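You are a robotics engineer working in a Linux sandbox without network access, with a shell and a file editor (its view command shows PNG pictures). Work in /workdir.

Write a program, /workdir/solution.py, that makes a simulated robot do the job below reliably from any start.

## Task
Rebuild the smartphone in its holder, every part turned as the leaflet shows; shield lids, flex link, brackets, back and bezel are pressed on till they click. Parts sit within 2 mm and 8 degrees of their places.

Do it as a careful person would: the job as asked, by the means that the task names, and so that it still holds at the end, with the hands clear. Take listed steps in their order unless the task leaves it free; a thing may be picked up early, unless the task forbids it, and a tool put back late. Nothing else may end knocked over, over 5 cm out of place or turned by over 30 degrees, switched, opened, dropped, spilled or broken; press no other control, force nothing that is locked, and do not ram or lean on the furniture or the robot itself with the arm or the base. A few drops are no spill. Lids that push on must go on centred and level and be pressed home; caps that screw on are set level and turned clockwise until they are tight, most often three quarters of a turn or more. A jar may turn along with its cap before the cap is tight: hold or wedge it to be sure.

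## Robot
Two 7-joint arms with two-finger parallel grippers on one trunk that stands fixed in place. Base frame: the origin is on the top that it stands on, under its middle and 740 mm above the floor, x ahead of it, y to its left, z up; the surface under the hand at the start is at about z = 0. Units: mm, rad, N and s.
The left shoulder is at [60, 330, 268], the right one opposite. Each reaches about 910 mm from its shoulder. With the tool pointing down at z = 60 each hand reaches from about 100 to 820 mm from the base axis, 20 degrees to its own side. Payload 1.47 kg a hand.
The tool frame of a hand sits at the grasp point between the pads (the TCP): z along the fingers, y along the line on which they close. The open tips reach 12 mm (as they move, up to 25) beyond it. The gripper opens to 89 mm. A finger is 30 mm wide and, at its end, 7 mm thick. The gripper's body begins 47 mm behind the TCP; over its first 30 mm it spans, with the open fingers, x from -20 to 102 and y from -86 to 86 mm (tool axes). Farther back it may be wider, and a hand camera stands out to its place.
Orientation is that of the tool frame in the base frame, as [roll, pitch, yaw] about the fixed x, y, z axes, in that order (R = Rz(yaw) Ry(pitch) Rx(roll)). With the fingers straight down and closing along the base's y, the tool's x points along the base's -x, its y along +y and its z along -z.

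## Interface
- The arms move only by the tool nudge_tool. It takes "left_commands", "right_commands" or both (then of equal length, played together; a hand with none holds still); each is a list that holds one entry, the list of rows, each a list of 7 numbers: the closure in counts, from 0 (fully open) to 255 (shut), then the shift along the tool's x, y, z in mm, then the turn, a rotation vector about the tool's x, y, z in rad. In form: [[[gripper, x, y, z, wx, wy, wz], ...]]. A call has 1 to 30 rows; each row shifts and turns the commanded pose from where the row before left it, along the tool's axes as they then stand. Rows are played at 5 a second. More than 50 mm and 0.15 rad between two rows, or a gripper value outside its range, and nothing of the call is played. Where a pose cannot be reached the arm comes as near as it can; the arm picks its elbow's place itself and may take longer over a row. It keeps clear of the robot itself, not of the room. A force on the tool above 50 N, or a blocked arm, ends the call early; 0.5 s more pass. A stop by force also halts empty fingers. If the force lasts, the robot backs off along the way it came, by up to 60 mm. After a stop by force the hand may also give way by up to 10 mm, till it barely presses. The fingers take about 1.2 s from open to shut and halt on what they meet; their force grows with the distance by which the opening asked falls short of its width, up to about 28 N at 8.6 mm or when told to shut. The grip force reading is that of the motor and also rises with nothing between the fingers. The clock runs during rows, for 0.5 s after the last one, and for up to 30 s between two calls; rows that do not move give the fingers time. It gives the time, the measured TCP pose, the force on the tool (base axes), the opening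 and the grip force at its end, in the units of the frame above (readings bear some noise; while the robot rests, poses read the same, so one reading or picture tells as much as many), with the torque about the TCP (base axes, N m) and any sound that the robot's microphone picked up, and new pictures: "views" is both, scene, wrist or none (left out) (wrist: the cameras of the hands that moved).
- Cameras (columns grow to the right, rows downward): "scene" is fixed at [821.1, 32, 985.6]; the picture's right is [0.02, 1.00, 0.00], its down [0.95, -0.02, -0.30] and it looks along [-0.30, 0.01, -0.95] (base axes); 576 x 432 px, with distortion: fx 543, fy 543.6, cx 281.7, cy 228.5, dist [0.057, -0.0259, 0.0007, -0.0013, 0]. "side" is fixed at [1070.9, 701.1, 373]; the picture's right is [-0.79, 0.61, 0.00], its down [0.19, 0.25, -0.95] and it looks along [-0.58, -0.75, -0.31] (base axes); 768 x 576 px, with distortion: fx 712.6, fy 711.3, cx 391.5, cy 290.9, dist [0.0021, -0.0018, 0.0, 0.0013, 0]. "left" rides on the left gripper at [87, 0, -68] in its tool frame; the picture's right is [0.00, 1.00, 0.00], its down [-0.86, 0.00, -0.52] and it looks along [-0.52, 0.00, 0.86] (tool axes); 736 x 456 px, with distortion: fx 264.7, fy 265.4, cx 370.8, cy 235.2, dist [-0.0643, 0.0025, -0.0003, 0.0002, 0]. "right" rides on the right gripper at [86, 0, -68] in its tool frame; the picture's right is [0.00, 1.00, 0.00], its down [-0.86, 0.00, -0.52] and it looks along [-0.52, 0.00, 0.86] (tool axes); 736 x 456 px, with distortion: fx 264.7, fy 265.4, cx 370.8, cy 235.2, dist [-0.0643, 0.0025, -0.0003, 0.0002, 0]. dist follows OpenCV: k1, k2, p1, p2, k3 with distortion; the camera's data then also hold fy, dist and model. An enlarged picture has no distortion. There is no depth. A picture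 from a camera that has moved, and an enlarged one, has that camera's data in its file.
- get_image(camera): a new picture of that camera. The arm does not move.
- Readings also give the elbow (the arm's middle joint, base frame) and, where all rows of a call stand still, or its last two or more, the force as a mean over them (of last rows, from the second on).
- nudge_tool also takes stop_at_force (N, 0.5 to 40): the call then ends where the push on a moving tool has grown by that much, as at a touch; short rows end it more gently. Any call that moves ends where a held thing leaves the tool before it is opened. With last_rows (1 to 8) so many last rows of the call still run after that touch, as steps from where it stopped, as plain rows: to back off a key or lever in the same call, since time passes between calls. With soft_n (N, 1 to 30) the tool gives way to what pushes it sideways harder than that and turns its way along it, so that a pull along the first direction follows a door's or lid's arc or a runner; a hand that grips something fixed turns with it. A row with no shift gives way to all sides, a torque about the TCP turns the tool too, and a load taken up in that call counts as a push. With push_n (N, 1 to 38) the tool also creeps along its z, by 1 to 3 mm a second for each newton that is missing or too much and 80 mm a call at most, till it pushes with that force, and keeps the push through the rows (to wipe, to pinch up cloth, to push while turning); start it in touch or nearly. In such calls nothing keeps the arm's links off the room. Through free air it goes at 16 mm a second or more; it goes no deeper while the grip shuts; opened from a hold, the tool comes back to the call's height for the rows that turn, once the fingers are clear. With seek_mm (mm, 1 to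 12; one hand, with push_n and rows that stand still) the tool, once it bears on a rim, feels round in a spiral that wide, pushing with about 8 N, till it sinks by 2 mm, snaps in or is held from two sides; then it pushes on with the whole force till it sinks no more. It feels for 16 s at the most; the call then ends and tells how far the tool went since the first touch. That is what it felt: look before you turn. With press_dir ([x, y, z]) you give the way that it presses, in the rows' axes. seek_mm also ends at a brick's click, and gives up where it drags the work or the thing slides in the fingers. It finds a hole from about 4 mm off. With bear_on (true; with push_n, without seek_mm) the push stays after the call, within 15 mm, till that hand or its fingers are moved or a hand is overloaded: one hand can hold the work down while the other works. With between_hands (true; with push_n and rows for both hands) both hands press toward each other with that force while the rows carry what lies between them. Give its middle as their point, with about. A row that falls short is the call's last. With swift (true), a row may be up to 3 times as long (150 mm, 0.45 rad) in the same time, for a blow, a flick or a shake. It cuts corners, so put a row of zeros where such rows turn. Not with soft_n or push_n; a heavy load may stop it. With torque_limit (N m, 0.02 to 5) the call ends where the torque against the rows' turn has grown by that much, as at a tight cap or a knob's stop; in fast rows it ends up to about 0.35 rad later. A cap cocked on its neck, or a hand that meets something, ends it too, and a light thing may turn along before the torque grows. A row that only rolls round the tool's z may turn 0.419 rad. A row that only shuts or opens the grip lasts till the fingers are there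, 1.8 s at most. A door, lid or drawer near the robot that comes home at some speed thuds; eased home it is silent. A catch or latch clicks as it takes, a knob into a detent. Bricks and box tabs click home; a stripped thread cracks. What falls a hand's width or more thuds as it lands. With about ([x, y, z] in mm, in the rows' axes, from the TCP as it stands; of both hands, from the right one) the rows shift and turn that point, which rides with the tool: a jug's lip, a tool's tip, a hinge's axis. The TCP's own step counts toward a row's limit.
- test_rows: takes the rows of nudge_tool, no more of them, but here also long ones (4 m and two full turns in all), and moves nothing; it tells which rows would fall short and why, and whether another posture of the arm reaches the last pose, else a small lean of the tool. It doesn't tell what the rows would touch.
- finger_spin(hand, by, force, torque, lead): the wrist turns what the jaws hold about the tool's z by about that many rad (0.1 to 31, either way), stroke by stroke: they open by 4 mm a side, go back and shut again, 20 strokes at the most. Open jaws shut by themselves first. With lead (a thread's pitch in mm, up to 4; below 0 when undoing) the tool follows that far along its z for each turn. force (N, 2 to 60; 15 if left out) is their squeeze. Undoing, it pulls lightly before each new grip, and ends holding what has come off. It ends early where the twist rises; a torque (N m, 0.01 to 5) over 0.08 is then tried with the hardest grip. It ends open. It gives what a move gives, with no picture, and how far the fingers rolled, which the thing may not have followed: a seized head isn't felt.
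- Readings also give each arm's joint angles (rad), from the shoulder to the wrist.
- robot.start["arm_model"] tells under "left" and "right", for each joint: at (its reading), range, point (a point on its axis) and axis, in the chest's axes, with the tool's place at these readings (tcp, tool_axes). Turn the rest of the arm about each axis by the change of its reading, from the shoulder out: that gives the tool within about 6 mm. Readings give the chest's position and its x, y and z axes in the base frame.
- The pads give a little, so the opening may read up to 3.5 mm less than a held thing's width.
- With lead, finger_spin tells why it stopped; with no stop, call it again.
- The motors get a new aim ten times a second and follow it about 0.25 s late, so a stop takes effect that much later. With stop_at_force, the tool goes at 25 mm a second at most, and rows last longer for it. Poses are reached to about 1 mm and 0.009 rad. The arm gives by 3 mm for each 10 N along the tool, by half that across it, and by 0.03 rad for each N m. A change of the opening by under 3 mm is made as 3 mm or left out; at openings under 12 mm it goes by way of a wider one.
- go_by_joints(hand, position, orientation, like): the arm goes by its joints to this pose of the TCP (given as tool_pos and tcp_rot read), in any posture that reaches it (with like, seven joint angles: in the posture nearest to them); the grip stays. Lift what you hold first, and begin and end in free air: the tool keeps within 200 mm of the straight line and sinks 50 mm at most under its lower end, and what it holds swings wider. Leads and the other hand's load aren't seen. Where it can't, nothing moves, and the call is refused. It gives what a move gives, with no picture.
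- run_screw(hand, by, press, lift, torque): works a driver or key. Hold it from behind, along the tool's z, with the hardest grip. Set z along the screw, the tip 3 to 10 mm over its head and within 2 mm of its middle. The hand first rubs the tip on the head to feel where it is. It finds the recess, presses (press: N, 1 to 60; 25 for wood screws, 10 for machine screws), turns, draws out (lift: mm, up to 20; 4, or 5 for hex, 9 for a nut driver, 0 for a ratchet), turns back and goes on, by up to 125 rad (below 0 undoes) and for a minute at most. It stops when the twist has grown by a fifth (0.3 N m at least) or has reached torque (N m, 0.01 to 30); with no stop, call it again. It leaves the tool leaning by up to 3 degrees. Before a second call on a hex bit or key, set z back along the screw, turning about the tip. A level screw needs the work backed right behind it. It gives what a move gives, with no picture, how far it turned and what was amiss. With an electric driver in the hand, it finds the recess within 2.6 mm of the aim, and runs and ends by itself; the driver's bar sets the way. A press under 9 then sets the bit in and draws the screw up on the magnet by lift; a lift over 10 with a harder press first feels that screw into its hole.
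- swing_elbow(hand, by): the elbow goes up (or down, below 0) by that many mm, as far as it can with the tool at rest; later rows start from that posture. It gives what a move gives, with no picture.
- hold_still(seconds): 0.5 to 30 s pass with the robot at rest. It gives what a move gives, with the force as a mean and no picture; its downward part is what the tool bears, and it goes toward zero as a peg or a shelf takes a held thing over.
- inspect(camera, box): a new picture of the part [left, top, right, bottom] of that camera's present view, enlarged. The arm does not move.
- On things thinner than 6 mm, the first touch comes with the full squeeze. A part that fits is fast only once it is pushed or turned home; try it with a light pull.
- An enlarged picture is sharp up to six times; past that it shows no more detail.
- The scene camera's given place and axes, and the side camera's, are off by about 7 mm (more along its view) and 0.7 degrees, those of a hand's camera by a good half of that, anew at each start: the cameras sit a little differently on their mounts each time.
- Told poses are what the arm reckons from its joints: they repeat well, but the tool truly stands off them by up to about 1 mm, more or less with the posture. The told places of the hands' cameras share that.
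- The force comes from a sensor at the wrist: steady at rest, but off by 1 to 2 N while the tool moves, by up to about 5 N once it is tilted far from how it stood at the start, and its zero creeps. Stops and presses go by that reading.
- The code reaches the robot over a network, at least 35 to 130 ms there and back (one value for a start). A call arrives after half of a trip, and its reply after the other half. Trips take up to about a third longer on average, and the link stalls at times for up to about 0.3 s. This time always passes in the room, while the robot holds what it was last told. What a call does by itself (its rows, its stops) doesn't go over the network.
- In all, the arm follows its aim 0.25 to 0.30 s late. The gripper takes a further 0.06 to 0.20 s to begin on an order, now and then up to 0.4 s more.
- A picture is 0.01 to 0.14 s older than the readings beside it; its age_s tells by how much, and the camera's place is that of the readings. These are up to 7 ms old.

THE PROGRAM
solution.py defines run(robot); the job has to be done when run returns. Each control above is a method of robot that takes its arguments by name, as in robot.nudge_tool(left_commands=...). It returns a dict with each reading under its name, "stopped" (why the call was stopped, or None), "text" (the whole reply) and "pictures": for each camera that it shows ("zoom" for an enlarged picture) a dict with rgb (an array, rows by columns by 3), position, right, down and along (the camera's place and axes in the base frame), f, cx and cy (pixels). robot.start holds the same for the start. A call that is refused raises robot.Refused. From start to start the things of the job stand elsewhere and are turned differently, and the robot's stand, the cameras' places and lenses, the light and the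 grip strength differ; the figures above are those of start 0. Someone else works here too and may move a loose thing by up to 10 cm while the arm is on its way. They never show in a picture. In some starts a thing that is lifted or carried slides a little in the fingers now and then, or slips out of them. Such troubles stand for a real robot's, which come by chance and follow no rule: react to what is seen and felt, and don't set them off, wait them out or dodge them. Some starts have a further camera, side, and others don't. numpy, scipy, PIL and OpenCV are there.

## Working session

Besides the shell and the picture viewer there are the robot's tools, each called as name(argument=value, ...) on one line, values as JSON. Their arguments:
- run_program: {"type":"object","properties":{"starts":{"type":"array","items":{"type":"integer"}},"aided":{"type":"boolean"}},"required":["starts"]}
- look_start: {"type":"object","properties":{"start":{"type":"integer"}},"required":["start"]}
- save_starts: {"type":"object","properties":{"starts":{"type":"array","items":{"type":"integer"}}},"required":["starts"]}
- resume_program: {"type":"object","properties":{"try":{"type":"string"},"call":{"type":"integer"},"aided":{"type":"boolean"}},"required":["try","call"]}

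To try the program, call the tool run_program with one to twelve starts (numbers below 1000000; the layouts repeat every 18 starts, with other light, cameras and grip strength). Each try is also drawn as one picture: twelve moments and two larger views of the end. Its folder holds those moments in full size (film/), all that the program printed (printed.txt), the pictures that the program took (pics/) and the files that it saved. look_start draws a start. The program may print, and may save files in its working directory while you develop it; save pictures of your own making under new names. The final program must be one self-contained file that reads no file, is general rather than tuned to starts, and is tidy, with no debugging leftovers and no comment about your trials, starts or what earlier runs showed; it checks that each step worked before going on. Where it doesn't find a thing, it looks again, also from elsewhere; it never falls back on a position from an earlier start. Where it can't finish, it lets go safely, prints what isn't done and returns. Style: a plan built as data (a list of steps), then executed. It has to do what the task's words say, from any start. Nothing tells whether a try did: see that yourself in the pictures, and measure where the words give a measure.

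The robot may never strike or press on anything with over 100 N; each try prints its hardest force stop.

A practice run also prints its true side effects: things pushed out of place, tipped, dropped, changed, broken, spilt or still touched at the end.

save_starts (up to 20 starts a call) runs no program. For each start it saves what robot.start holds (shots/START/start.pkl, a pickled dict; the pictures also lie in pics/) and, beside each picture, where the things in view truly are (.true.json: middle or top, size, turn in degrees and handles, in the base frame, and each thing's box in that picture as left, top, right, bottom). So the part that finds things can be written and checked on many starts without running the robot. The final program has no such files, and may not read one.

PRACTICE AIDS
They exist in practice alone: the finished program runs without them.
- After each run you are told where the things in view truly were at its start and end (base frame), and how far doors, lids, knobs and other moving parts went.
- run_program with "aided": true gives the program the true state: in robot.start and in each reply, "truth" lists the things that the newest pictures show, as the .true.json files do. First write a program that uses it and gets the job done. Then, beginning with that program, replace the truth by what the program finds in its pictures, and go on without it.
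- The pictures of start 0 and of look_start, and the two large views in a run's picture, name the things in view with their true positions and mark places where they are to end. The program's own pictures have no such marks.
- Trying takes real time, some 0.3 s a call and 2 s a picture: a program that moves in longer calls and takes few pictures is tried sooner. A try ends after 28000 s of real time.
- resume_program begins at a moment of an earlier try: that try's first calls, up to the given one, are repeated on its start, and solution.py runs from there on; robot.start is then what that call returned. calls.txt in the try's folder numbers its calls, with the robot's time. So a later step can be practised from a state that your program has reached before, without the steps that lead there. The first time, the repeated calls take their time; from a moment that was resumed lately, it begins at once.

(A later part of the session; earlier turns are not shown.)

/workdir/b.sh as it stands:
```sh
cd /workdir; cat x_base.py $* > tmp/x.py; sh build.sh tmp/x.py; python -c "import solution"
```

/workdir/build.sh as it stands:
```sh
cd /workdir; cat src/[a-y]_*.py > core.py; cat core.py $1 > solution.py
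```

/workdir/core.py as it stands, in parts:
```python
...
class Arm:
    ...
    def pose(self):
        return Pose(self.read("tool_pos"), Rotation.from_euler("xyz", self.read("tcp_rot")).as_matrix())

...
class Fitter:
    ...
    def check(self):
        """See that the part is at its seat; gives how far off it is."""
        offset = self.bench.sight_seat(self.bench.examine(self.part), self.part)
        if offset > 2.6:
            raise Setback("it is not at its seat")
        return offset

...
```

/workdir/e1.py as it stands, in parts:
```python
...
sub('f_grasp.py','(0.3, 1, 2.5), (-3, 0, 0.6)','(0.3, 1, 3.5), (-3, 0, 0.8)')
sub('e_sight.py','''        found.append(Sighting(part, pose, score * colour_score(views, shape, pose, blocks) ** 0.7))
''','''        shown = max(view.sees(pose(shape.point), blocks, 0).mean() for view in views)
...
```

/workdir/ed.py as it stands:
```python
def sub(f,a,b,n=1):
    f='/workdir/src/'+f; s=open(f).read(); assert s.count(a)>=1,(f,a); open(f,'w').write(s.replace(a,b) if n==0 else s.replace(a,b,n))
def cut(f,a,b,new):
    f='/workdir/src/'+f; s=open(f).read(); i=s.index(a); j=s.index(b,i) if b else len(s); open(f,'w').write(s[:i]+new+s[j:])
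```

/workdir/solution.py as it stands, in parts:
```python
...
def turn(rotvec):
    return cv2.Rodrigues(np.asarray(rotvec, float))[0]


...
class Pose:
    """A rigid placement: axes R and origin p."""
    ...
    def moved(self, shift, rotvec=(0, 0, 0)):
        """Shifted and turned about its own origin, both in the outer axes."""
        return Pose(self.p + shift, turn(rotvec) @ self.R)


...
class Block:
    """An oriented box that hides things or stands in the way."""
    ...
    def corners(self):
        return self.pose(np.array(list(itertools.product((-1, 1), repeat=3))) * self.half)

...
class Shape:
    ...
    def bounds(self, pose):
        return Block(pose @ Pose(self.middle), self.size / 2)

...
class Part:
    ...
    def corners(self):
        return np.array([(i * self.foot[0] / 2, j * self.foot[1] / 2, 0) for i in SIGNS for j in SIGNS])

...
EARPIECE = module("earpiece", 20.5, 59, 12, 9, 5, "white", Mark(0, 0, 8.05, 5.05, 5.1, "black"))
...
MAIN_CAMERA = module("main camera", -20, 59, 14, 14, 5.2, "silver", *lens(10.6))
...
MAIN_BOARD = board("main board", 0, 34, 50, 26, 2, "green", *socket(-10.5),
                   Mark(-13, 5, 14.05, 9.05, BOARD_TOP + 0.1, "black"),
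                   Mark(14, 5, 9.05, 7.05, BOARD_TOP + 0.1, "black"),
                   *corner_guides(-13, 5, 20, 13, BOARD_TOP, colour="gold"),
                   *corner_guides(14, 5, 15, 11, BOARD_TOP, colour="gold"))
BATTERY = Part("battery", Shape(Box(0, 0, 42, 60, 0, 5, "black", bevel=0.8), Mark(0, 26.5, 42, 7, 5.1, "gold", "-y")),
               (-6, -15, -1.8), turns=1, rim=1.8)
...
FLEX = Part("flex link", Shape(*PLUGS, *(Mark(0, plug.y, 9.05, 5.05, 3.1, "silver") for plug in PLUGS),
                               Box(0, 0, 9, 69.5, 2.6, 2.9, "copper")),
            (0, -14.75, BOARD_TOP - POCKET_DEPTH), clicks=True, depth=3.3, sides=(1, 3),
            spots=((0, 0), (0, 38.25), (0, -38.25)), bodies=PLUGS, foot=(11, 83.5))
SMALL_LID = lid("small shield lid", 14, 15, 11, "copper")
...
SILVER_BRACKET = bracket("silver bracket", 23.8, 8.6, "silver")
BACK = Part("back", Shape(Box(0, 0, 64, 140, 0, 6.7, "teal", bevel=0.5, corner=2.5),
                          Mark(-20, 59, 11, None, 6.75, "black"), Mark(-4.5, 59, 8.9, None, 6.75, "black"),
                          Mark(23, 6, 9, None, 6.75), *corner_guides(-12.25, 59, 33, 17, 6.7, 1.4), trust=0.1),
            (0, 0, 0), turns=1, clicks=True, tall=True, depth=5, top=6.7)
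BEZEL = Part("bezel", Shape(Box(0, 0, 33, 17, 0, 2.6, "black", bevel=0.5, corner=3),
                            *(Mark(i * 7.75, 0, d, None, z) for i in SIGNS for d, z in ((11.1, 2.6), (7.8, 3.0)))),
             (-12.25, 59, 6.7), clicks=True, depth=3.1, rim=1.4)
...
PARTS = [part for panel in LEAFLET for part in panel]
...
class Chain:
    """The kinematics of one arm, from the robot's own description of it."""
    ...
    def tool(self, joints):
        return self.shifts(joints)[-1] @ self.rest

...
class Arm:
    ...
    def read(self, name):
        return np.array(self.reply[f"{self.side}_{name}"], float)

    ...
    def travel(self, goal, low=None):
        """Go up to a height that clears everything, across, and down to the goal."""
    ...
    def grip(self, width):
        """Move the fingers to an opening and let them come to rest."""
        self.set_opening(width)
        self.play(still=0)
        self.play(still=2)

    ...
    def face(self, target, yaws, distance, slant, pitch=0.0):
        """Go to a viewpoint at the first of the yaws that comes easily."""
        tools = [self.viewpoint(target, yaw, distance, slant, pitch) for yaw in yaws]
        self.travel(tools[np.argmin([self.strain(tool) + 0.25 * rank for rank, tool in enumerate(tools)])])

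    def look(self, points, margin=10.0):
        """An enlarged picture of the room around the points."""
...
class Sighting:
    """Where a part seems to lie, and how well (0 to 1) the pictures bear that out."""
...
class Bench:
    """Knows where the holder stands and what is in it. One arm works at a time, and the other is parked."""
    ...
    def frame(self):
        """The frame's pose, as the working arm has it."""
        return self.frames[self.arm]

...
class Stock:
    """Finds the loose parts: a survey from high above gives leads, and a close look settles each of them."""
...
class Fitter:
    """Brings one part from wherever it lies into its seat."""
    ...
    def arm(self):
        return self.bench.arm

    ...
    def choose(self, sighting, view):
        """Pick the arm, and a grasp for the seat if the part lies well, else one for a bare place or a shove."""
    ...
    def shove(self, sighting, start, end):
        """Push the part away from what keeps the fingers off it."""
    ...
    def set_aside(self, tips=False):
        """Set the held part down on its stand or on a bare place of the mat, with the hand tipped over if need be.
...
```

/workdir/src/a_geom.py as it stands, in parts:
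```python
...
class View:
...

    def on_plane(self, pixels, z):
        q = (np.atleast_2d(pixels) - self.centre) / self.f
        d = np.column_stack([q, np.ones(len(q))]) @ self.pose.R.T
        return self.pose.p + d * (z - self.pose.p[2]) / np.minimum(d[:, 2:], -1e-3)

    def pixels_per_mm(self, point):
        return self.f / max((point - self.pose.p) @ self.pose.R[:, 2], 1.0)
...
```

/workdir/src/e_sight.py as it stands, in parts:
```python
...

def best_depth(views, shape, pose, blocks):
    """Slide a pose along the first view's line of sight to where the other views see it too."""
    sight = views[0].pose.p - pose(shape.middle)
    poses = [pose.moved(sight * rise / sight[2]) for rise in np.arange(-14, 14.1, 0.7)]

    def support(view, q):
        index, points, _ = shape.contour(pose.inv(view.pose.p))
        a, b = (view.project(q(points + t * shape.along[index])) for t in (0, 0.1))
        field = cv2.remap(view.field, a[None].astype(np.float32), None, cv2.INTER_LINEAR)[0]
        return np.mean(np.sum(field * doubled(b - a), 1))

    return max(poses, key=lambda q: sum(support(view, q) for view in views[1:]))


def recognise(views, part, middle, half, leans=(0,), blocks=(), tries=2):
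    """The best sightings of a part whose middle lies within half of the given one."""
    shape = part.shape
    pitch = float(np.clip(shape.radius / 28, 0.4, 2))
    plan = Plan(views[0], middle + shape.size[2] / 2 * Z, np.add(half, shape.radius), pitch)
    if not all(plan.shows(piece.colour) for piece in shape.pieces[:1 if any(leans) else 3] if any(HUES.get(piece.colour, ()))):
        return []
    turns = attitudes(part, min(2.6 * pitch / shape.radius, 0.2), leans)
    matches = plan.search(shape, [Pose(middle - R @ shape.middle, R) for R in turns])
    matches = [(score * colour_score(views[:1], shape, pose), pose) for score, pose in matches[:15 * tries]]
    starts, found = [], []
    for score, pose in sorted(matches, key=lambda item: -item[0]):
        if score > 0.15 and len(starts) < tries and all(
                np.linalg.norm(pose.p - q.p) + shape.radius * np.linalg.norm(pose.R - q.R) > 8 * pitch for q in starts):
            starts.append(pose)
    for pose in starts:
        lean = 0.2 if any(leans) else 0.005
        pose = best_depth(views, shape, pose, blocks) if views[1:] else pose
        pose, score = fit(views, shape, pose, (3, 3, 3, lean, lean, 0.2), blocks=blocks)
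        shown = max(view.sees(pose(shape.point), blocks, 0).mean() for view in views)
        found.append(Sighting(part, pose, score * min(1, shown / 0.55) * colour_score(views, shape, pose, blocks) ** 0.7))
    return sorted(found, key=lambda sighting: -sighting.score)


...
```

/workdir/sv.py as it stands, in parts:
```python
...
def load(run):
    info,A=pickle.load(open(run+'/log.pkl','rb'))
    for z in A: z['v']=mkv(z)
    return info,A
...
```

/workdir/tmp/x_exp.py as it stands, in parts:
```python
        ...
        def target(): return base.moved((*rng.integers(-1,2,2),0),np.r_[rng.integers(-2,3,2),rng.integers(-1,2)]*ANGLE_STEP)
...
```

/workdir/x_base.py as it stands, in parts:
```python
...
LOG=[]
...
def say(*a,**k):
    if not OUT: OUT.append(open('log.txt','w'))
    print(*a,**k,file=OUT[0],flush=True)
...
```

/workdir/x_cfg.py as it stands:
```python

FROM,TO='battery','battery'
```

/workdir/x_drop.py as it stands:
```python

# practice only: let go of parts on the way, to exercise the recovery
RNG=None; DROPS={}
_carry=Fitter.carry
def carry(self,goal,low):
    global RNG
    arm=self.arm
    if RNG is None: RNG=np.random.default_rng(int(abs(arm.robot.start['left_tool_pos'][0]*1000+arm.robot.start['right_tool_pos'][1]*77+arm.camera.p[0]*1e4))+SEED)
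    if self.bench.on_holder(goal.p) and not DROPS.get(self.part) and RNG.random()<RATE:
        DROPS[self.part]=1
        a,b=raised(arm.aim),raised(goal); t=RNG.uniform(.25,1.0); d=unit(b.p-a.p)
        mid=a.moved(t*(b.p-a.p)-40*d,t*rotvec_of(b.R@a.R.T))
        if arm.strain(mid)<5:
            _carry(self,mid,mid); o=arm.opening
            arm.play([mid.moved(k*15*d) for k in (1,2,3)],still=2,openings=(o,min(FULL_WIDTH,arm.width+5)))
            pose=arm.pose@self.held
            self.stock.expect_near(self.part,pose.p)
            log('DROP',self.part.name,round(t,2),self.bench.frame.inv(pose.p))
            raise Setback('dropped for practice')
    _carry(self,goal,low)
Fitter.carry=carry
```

```bash
cd /workdir && cat > chk.py <<'EOF'
# static checks on a built file: undefined globals, unknown attributes, unused names
import ast,sys,dis,types,builtins,importlib.util,re
import numpy as np
f=sys.argv[1] if len(sys.argv)>1 else 'solution.py'
src=open(f).read(); spec=importlib.util.spec_from_file_location('m',f); m=importlib.util.module_from_spec(spec); sys.modules['m']=m; spec.loader.exec_module(m)
def walk(c):
    yield c
    for k in c.co_consts:
        if isinstance(k,types.CodeType): yield from walk(k)
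for c in walk(compile(src,f,'exec')):
    for i in dis.get_instructions(c):
        if i.opname=='LOAD_GLOBAL' and not hasattr(m,i.argval) and not hasattr(builtins,i.argval): print('undefined',i.argval,c.co_name,c.co_firstlineno)
T=ast.parse(src); defined=set(); used=set()
for n in ast.walk(T):
    if isinstance(n,(ast.FunctionDef,ast.ClassDef)): defined.add(n.name)
    if isinstance(n,ast.Attribute): (defined if isinstance(n.ctx,ast.Store) else used).add(n.attr)
    if isinstance(n,ast.AnnAssign): defined.add(n.target.id)
import cv2,itertools,copy
from scipy.spatial.transform import Rotation
known=set().union(*map(dir,(np,np.ndarray,np.linalg,np.add,cv2,itertools,copy,Rotation,list,dict,set,str)))
print('unknown attrs',sorted(used-defined-known))
names=[n.id for n in ast.walk(T) if isinstance(n,ast.Name) and isinstance(n.ctx,ast.Load)]
tops={t.id for n in T.body if isinstance(n,ast.Assign) for tt in n.targets for t in ast.walk(tt) if isinstance(t,ast.Name)}
print('unused',sorted(x for x in defined|tops if x not in used and x not in names and not x.startswith('__')))
for fn in ast.walk(T):
    if isinstance(fn,ast.FunctionDef):
        loads={n.id for n in ast.walk(fn) if isinstance(n,ast.Name) and isinstance(n.ctx,ast.Load)}
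        st={n.id for n in ast.walk(fn) if isinstance(n,ast.Name) and isinstance(n.ctx,ast.Store)}|{a.arg for a in fn.args.args}
        u=st-loads-{'_','self'}
        if u: print('unused local',fn.name,u)
EOF
python chk.py; python -c "
import json;d=json.load(open('shots/0/pics/000_scene.true.json'));print(type(d), str(d)[:900])" 2>&1 | head; ls shots/0 shots/0/pics | head -20
```

```text
unknown attrs ['Refused', 'exc_info', 'go_by_joints', 'inspect', 'nudge_tool', 'process_time', 'start', 'sub', 'time']
unused ['on_plane']
unused local best_depth {'blocks'}
<class 'dict'> {'time_s': 0.0, 'things': [{'name': 'clamped phone frame', 'centre': [576.0, 9.0, 18.0], 'size': [110.0, 190.0, 28.0], 'yaw': 94.0, 'tilt': 0, 'foot_top_z': [4.0, 32.0], 'box': [232, 213, 298, 319]}, {'name': 'main camera', 'centre': [452.0, 124.0, 7.0], 'size': [14.0, 14.0, 7.0], 'yaw': -127.0, 'tilt': 0, 'foot_top_z': [4.0, 11.0], 'box': [318, 198, 328, 207]}, {'name': 'wide camera', 'centre': [397.0, 40.0, 7.0], 'size': [12.0, 12.0, 7.0], 'yaw': 41.0, 'tilt': 0, 'foot_top_z': [4.0, 11.0], 'box': [275, 173, 283, 181]}, {'name': 'front camera', 'centre': [495.0, -181.0, 7.0], 'size': [8.0, 10.0, 6.0], 'yaw': -97.0, 'tilt': 0, 'foot_top_z': [4.0, 10.0], 'box': [161, 223, 166, 229]}, {'name': 'earpiece', 'centre': [403.0, 88.0, 7.0], 'size': [12.0, 9.0, 5.0], 'yaw': 114.0, 'tilt': 0, 'foot_top_z': [4.0, 9.0], 'box': [300, 176, 308, 183]}, {'name': 'ringer module', 'centre': [663.0, 93.0, 
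shots/0:
pics
start.pkl

shots/0/pics:
000_left.json
000_left.png
000_left.true.json
000_right.json
000_right.png
000_right.true.json
000_scene.json
000_scene.png
000_scene.true.json
000_side.json
000_side.png
000_side.true.json
```

```bash
cd /workdir && python -c "
import json,glob
S=set()
for f in glob.glob('shots/*/pics/*.true.json'):
    S|={t['name'] for t in json.load(open(f))['things']}
print(S)"
python - <<'EOF'
from ed import *
sub('a_geom.py','''    def on_plane(self, pixels, z):
        q = (np.atleast_2d(pixels) - self.centre) / self.f
        d = np.column_stack([q, np.ones(len(q))]) @ self.pose.R.T
        return self.pose.p + d * (z - self.pose.p[2]) / np.minimum(d[:, 2:], -1e-3)

''','')
sub('e_sight.py','def best_depth(views, shape, pose, blocks):','def best_depth(views, shape, pose):')
sub('e_sight.py','best_depth(views, shape, pose, blocks) if','best_depth(views, shape, pose) if')
EOF
grep -n "on_plane" *.py | grep -v "^core\|^solution" | head
```

```text
{'vibration unit', 'smartphone battery', 'wide camera', 'antenna module', 'main flex link', 'earpiece', 'front camera', 'blue charging board', 'headphone jack', 'fingerprint sensor', 'small shield lid', 'green main board', 'ringer module', 'large shield lid', 'clamped phone frame', 'main camera'}
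```

```bash
cd /workdir && cat >> x_base.py <<'EOF'
TRUTH=[]
class Spy:
    def __init__(s,r): s.r=r
    def __getattr__(s,n): return getattr(s.r,n)
    def inspect(s,**k):
        r=s.r.inspect(**k); TRUTH[:]=r.get('truth') or []
        if isinstance(r.get('truth'),dict): TRUTH[:]=r['truth'].get('things',[])
        return r
_keep=keep; LASTT={}
def keep(tag,v,**k):
    _keep(tag,v,**k)
    if tag in('comb','close','after') and 'part' in k:
        t=next((t for t in TRUTH if k['part'] in t['name']),None)
        if t: LOG[-1]['truth']=t
        s=t and f"{t['centre']} tilt {t['tilt']} yaw {t['yaw']}"
        if TRUTH and tag!='after' and LASTT.get(k['part'])!=s: LASTT[k['part']]=s; say(' truth',s)
_run0=run
def run(robot): _run0(Spy(robot))
EOF
echo "RATE,SEED=0.25,1" > x_cfg.py; sh b.sh x_cfg.py x_drop.py; python chk.py
```

```text
unknown attrs ['Refused', 'default_rng', 'exc_info', 'go_by_joints', 'nudge_tool', 'process_time', 'start', 'sub', 'time', 'uniform']
unused []
```

```bash
cd /workdir && cat > tmp/t_mock.py <<'EOF'
import pickle,time,numpy as np, solution as S
from solution import *
S.say=lambda *a,**k: print(*a,**k)
st=pickle.load(open('shots/1/start.pkl','rb'))
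class Refused(Exception): pass
class Fake:
    Refused=Refused
    def __init__(s): s.start=st; s.r=dict(st); s.r.update(stopped=None,text=''); s.ch={h:Chain(st,h) for h in('left','right')}; s.hold=None
    def pose(s,h): return Pose(s.r[h+'_tool_pos'],Rotation.from_euler('xyz',s.r[h+'_tcp_rot']).as_matrix())
    def setp(s,h,p): s.r=dict(s.r); s.r[h+'_tool_pos']=p.p; s.r[h+'_tcp_rot']=Rotation.from_matrix(p.R).as_euler('xyz')
    def nudge_tool(s,**k):
        h='left' if 'left_commands' in k else 'right'; p=s.pose(h)
        for r in k[h+'_commands'][0]:
            assert np.linalg.norm(r[1:4])<=50 and np.linalg.norm(r[4:])<=.15 and 0<=r[0]<=255,r
            p=p@Pose(r[1:4],turn(r[4:]))
        s.setp(h,p); w=88.8*(1-r[0]/255)
        s.r[h+'_width']=max(w,s.hold or 0); s.r[h+'_grip_force']=16*(s.hold is not None and w<s.hold)
        return s.r
    def go_by_joints(s,hand,position,orientation,like):
        s.setp(hand,Pose(position,Rotation.from_euler('xyz',orientation).as_matrix())); s.r[hand+'_joint angles']=like; return s.r
    def inspect(s,camera,box): return dict(pictures=dict(zoom=dict(rgb=np.full((456,736,3),150,np.uint8),f=265*736/(box[2]-box[0]),cx=368,cy=228)))
SN=pickle.load(open('runs/037_start37/snaps.pkl','rb'))
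by={p.name:p for p in PARTS}
def setup(k):
    N=SN[k]; r=Fake(); b=Bench(r); s=Stock(b)
    for a,(cam,zoom,tip,fr) in zip(b.arms,N['arms']):
        a.camera,a.zoom,a.tip_error=Pose(*cam),zoom,tip; b.frames[a]=Pose(*fr); a.leaflet=Block(Pose(*N['leaf'][0]),np.array(N['leaf'][1]))
    b.seated=[by[n] for n in N['seated']]
    s.leads=[Sighting(by[n],Pose(*p),sc) for n,p,sc in N['leads']]; s.bare=[(np.array(p),x) for p,x in N['bare']]
    return r,b,s
for part,R,place in [(FLEX,turn(np.pi*X),(480,200)),(MAIN_CAMERA,turn(np.pi*X),(480,200)),(EARPIECE,turn(np.pi/2*X),(520,-200)),(BEZEL,turn(np.pi*X),(480,200)),(BACK,turn(np.pi*X),(480,250)),(BATTERY,turn(np.pi*X),(480,250)),(MAIN_BOARD,turn(np.pi*X),(480,250)),(SILVER_BRACKET,turn(np.pi/2*X),(480,250)),(SILVER_BRACKET,turn(np.pi*X),(480,250)),(BACK,np.eye(3),None),(SMALL_LID,np.eye(3),None)]:
    r,b,s=setup(3); f=Fitter(b,s,part); t=time.process_time()
    if place: pose=Pose((*place,0),R); pose=pose.moved((b.mat-part.shape.bounds(pose).corners()[:,2].min())*Z)
    else: pose=b.frame@Pose((55+part.shape.size[0]/2+1,0,-26))
    si=Sighting(part,pose,.9); b.arm.face(pose.p,[np.pi],200,0); v=b.arm.look([pose.p],80)
    print('=====',part.name,round(np.degrees(pose.tilt)))
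    c=f.choose(si,v); print('  cpu',round(time.process_time()-t,1))
    if isinstance(c,Grasp):
        b.arm.travel(pose@c.tool); f.held=c.tool.inv; r.hold=c.width; b.arm.grip(c.width-2)
        try: f.set_aside(c.tips)
        except Setback as e: print('SETBACK',e)
    else: f.shove(si,*c)
    print('  cpu',round(time.process_time()-t,1))
EOF
python tmp/t_mock.py 2>&1 | cut -c1-220
```

```text
      TEXT 0.0 
===== flex link 180
 choose left costs [0.42] 0.42 w 11 tool [  0.   -48.25 -21.55] [  0.   0. -90.] seat False lift 0.0 0.0 tips True
[0]  cpu 0.2
 aside 14.23 [558.52 397.21  94.32] [-86.  -54.4 -88.6] [-41.99 -88.55  -0.  ]
  down False [ 0.  0. -8.] [0. 0. 0.] [ 0.38  0.6   0.    2.2  -1.64  1.58  2.8 ]
  swept None
  cpu 3.3
===== main camera 180
 choose left costs [0.55] 0.55 w 14 tool [  0.    11.5  -21.43] [ 0. -0. 90.] seat False lift 0.0 0.0 tips True
[1]  cpu 0.1
 aside 9.49 [608.55 401.27  31.43] [-104.1  -65.   -75.1] [-42.98 -88.07   0.  ]
  down False [ 0. -0. -8.] [0. 0. 0.] [ 0.51  0.61 -0.3   2.07 -1.5   1.05  2.63]
  swept None
  cpu 1.5
===== earpiece 90
 choose right costs [12.85, 28.33] 0.42 w 12 tool [ 0.   23.98 12.5 ] [ 69.3 -69.3  69.3] seat False lift 0.0 0.0 tips True
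[2]  cpu 0.5
 aside 2.48 [ 482.33 -282.58   27.96] [ 89.2 -77.8  64.4] [-0.  0.  0.]
  down False [ 0.  0. -8.] [0. 0. 0.] [ 1.16  0.7  -0.6   2.08 -0.74  1.26  2.53]
  cpu 3.6
===== bezel 180
 choose left costs [0.55] 0.55 w 33 tool [  0.    11.5  -21.34] [ 0. -0. 90.] seat False lift 0.0 0.0 tips True
[3]  cpu 0.1
 aside 11.65 [609.45 403.12  31.51] [-104.1  -65.   -75.1] [-42.98 -88.07   0.  ]
  down False [ 0. -0. -8.] [0. 0. 0.] [ 0.51  0.61 -0.3   2.07 -1.51  1.05  2.63]
  swept None
  cpu 1.4
===== back 180
 choose left costs [1.02] 1.02 w 64 tool [  0.    10.   -14.89] [ 0. -0. 90.] seat False lift 0.0 0.0 tips True
[4]  cpu 0.2
 aside 25.38 [597.7  403.7   87.53] [-95.6 -59.9 -82.1] [-42.75 -88.18   0.  ]
  down False [ 0.  0. -8.] [0. 0. 0.] [ 0.29  0.61  0.    2.1  -1.65  1.37  2.7 ]
  swept None
  cpu 4.2
===== battery 180
 choose left costs [1.12] 1.12 w 42 tool [  0.    10.   -20.12] [ 0. -0. 90.] seat False lift 0.0 0.0 tips True
[5]  cpu 0.2
 aside 15.95 [597.23 402.72  50.87] [-104.   -65.1  -75. ] [-42.75 -88.18   0.  ]
  down False [ 0. -0. -8.] [0. 0. 0.] [ 0.25  0.56  0.    2.11 -1.6   1.19  2.65]
  swept None
  cpu 2.8
===== main board 180
 choose left costs [0.42] 0.42 w 54 tool [  0.    10.   -16.71] [ 0. -0. 90.] seat False lift 0.0 0.0 tips True
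[6]  cpu 0.1
 aside 14.62 [598.53 405.42  35.71] [-104.   -65.1  -75. ] [-42.75 -88.18   0.  ]
  down False [ 0. -0. -8.] [0. 0. 0.] [ 0.51  0.59 -0.3   2.11 -1.52  1.05  2.65]
  swept None
  cpu 2.5
===== silver bracket 90
 choose left costs [0.42] 0.42 w 59.4 tool [ 0.   20.03 12.7 ] [ 69.3 -69.3  69.3] seat False lift 0.0 0.0 tips True
[7]  cpu 0.1
 aside 5.67 [542.23 399.76  28.05] [134.3 -25.3  96.9] [-0.  0.  0.]
  down False [ 0.  0. -8.] [0. 0. 0.] [ 0.5   0.49 -0.9   2.59  2.35  1.34 -2.7 ]
  cpu 1.1
===== silver bracket 180
 choose left costs [0.42] 0.42 w 59.4 tool [  0.    10.   -17.39] [ 0. -0. 90.] seat False lift 0.0 0.0 tips True
[8]  cpu 0.1
 aside 14.57 [604.22 389.51  28.05] [134.  -25.8  96.7] [-90.99  36.41   0.  ]
  down False [ 0.  0. -8.] [0. 0. 0.] [ 0.58  0.64 -0.9   2.42  2.45  1.31 -2.56]
  swept None
  cpu 1.4
===== back 0
 choose left costs [16.99, 19.48, 15.83] 0.83 w 64 tool [-0.   -3.   21.59] [ 127.3 -127.3   -0. ] seat True lift 0.0 -inf tips False
[9]  cpu 1.1
 aside 23.97 [617.55 391.05  29.99] [ 138.5 -115.     0. ] [-0. -0.  0.]
  down False [ 0.  0. -8.] [0. 0. 0.] [ 0.16  0.5  -0.3   1.84  0.2   0.82 -1.62]
  cpu 1.9
===== small shield lid 0
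 choose left costs [0.34, 0.02] 2.04 w 11 tool [ 9.   -0.   24.75] [180.  -0.   0.] seat True lift 0.0 -3.6 tips False
[10]  cpu 0.8
 aside 7.68 [397.58 223.28  29.99] [177.9 -27.5   0. ] [-0. -0.  0.]
  down False [ 0.  0. -8.] [0. 0. 0.] [ 0.31 -0.1   0.    2.65  0.    0.59 -0.  ]
  cpu 1.3
```

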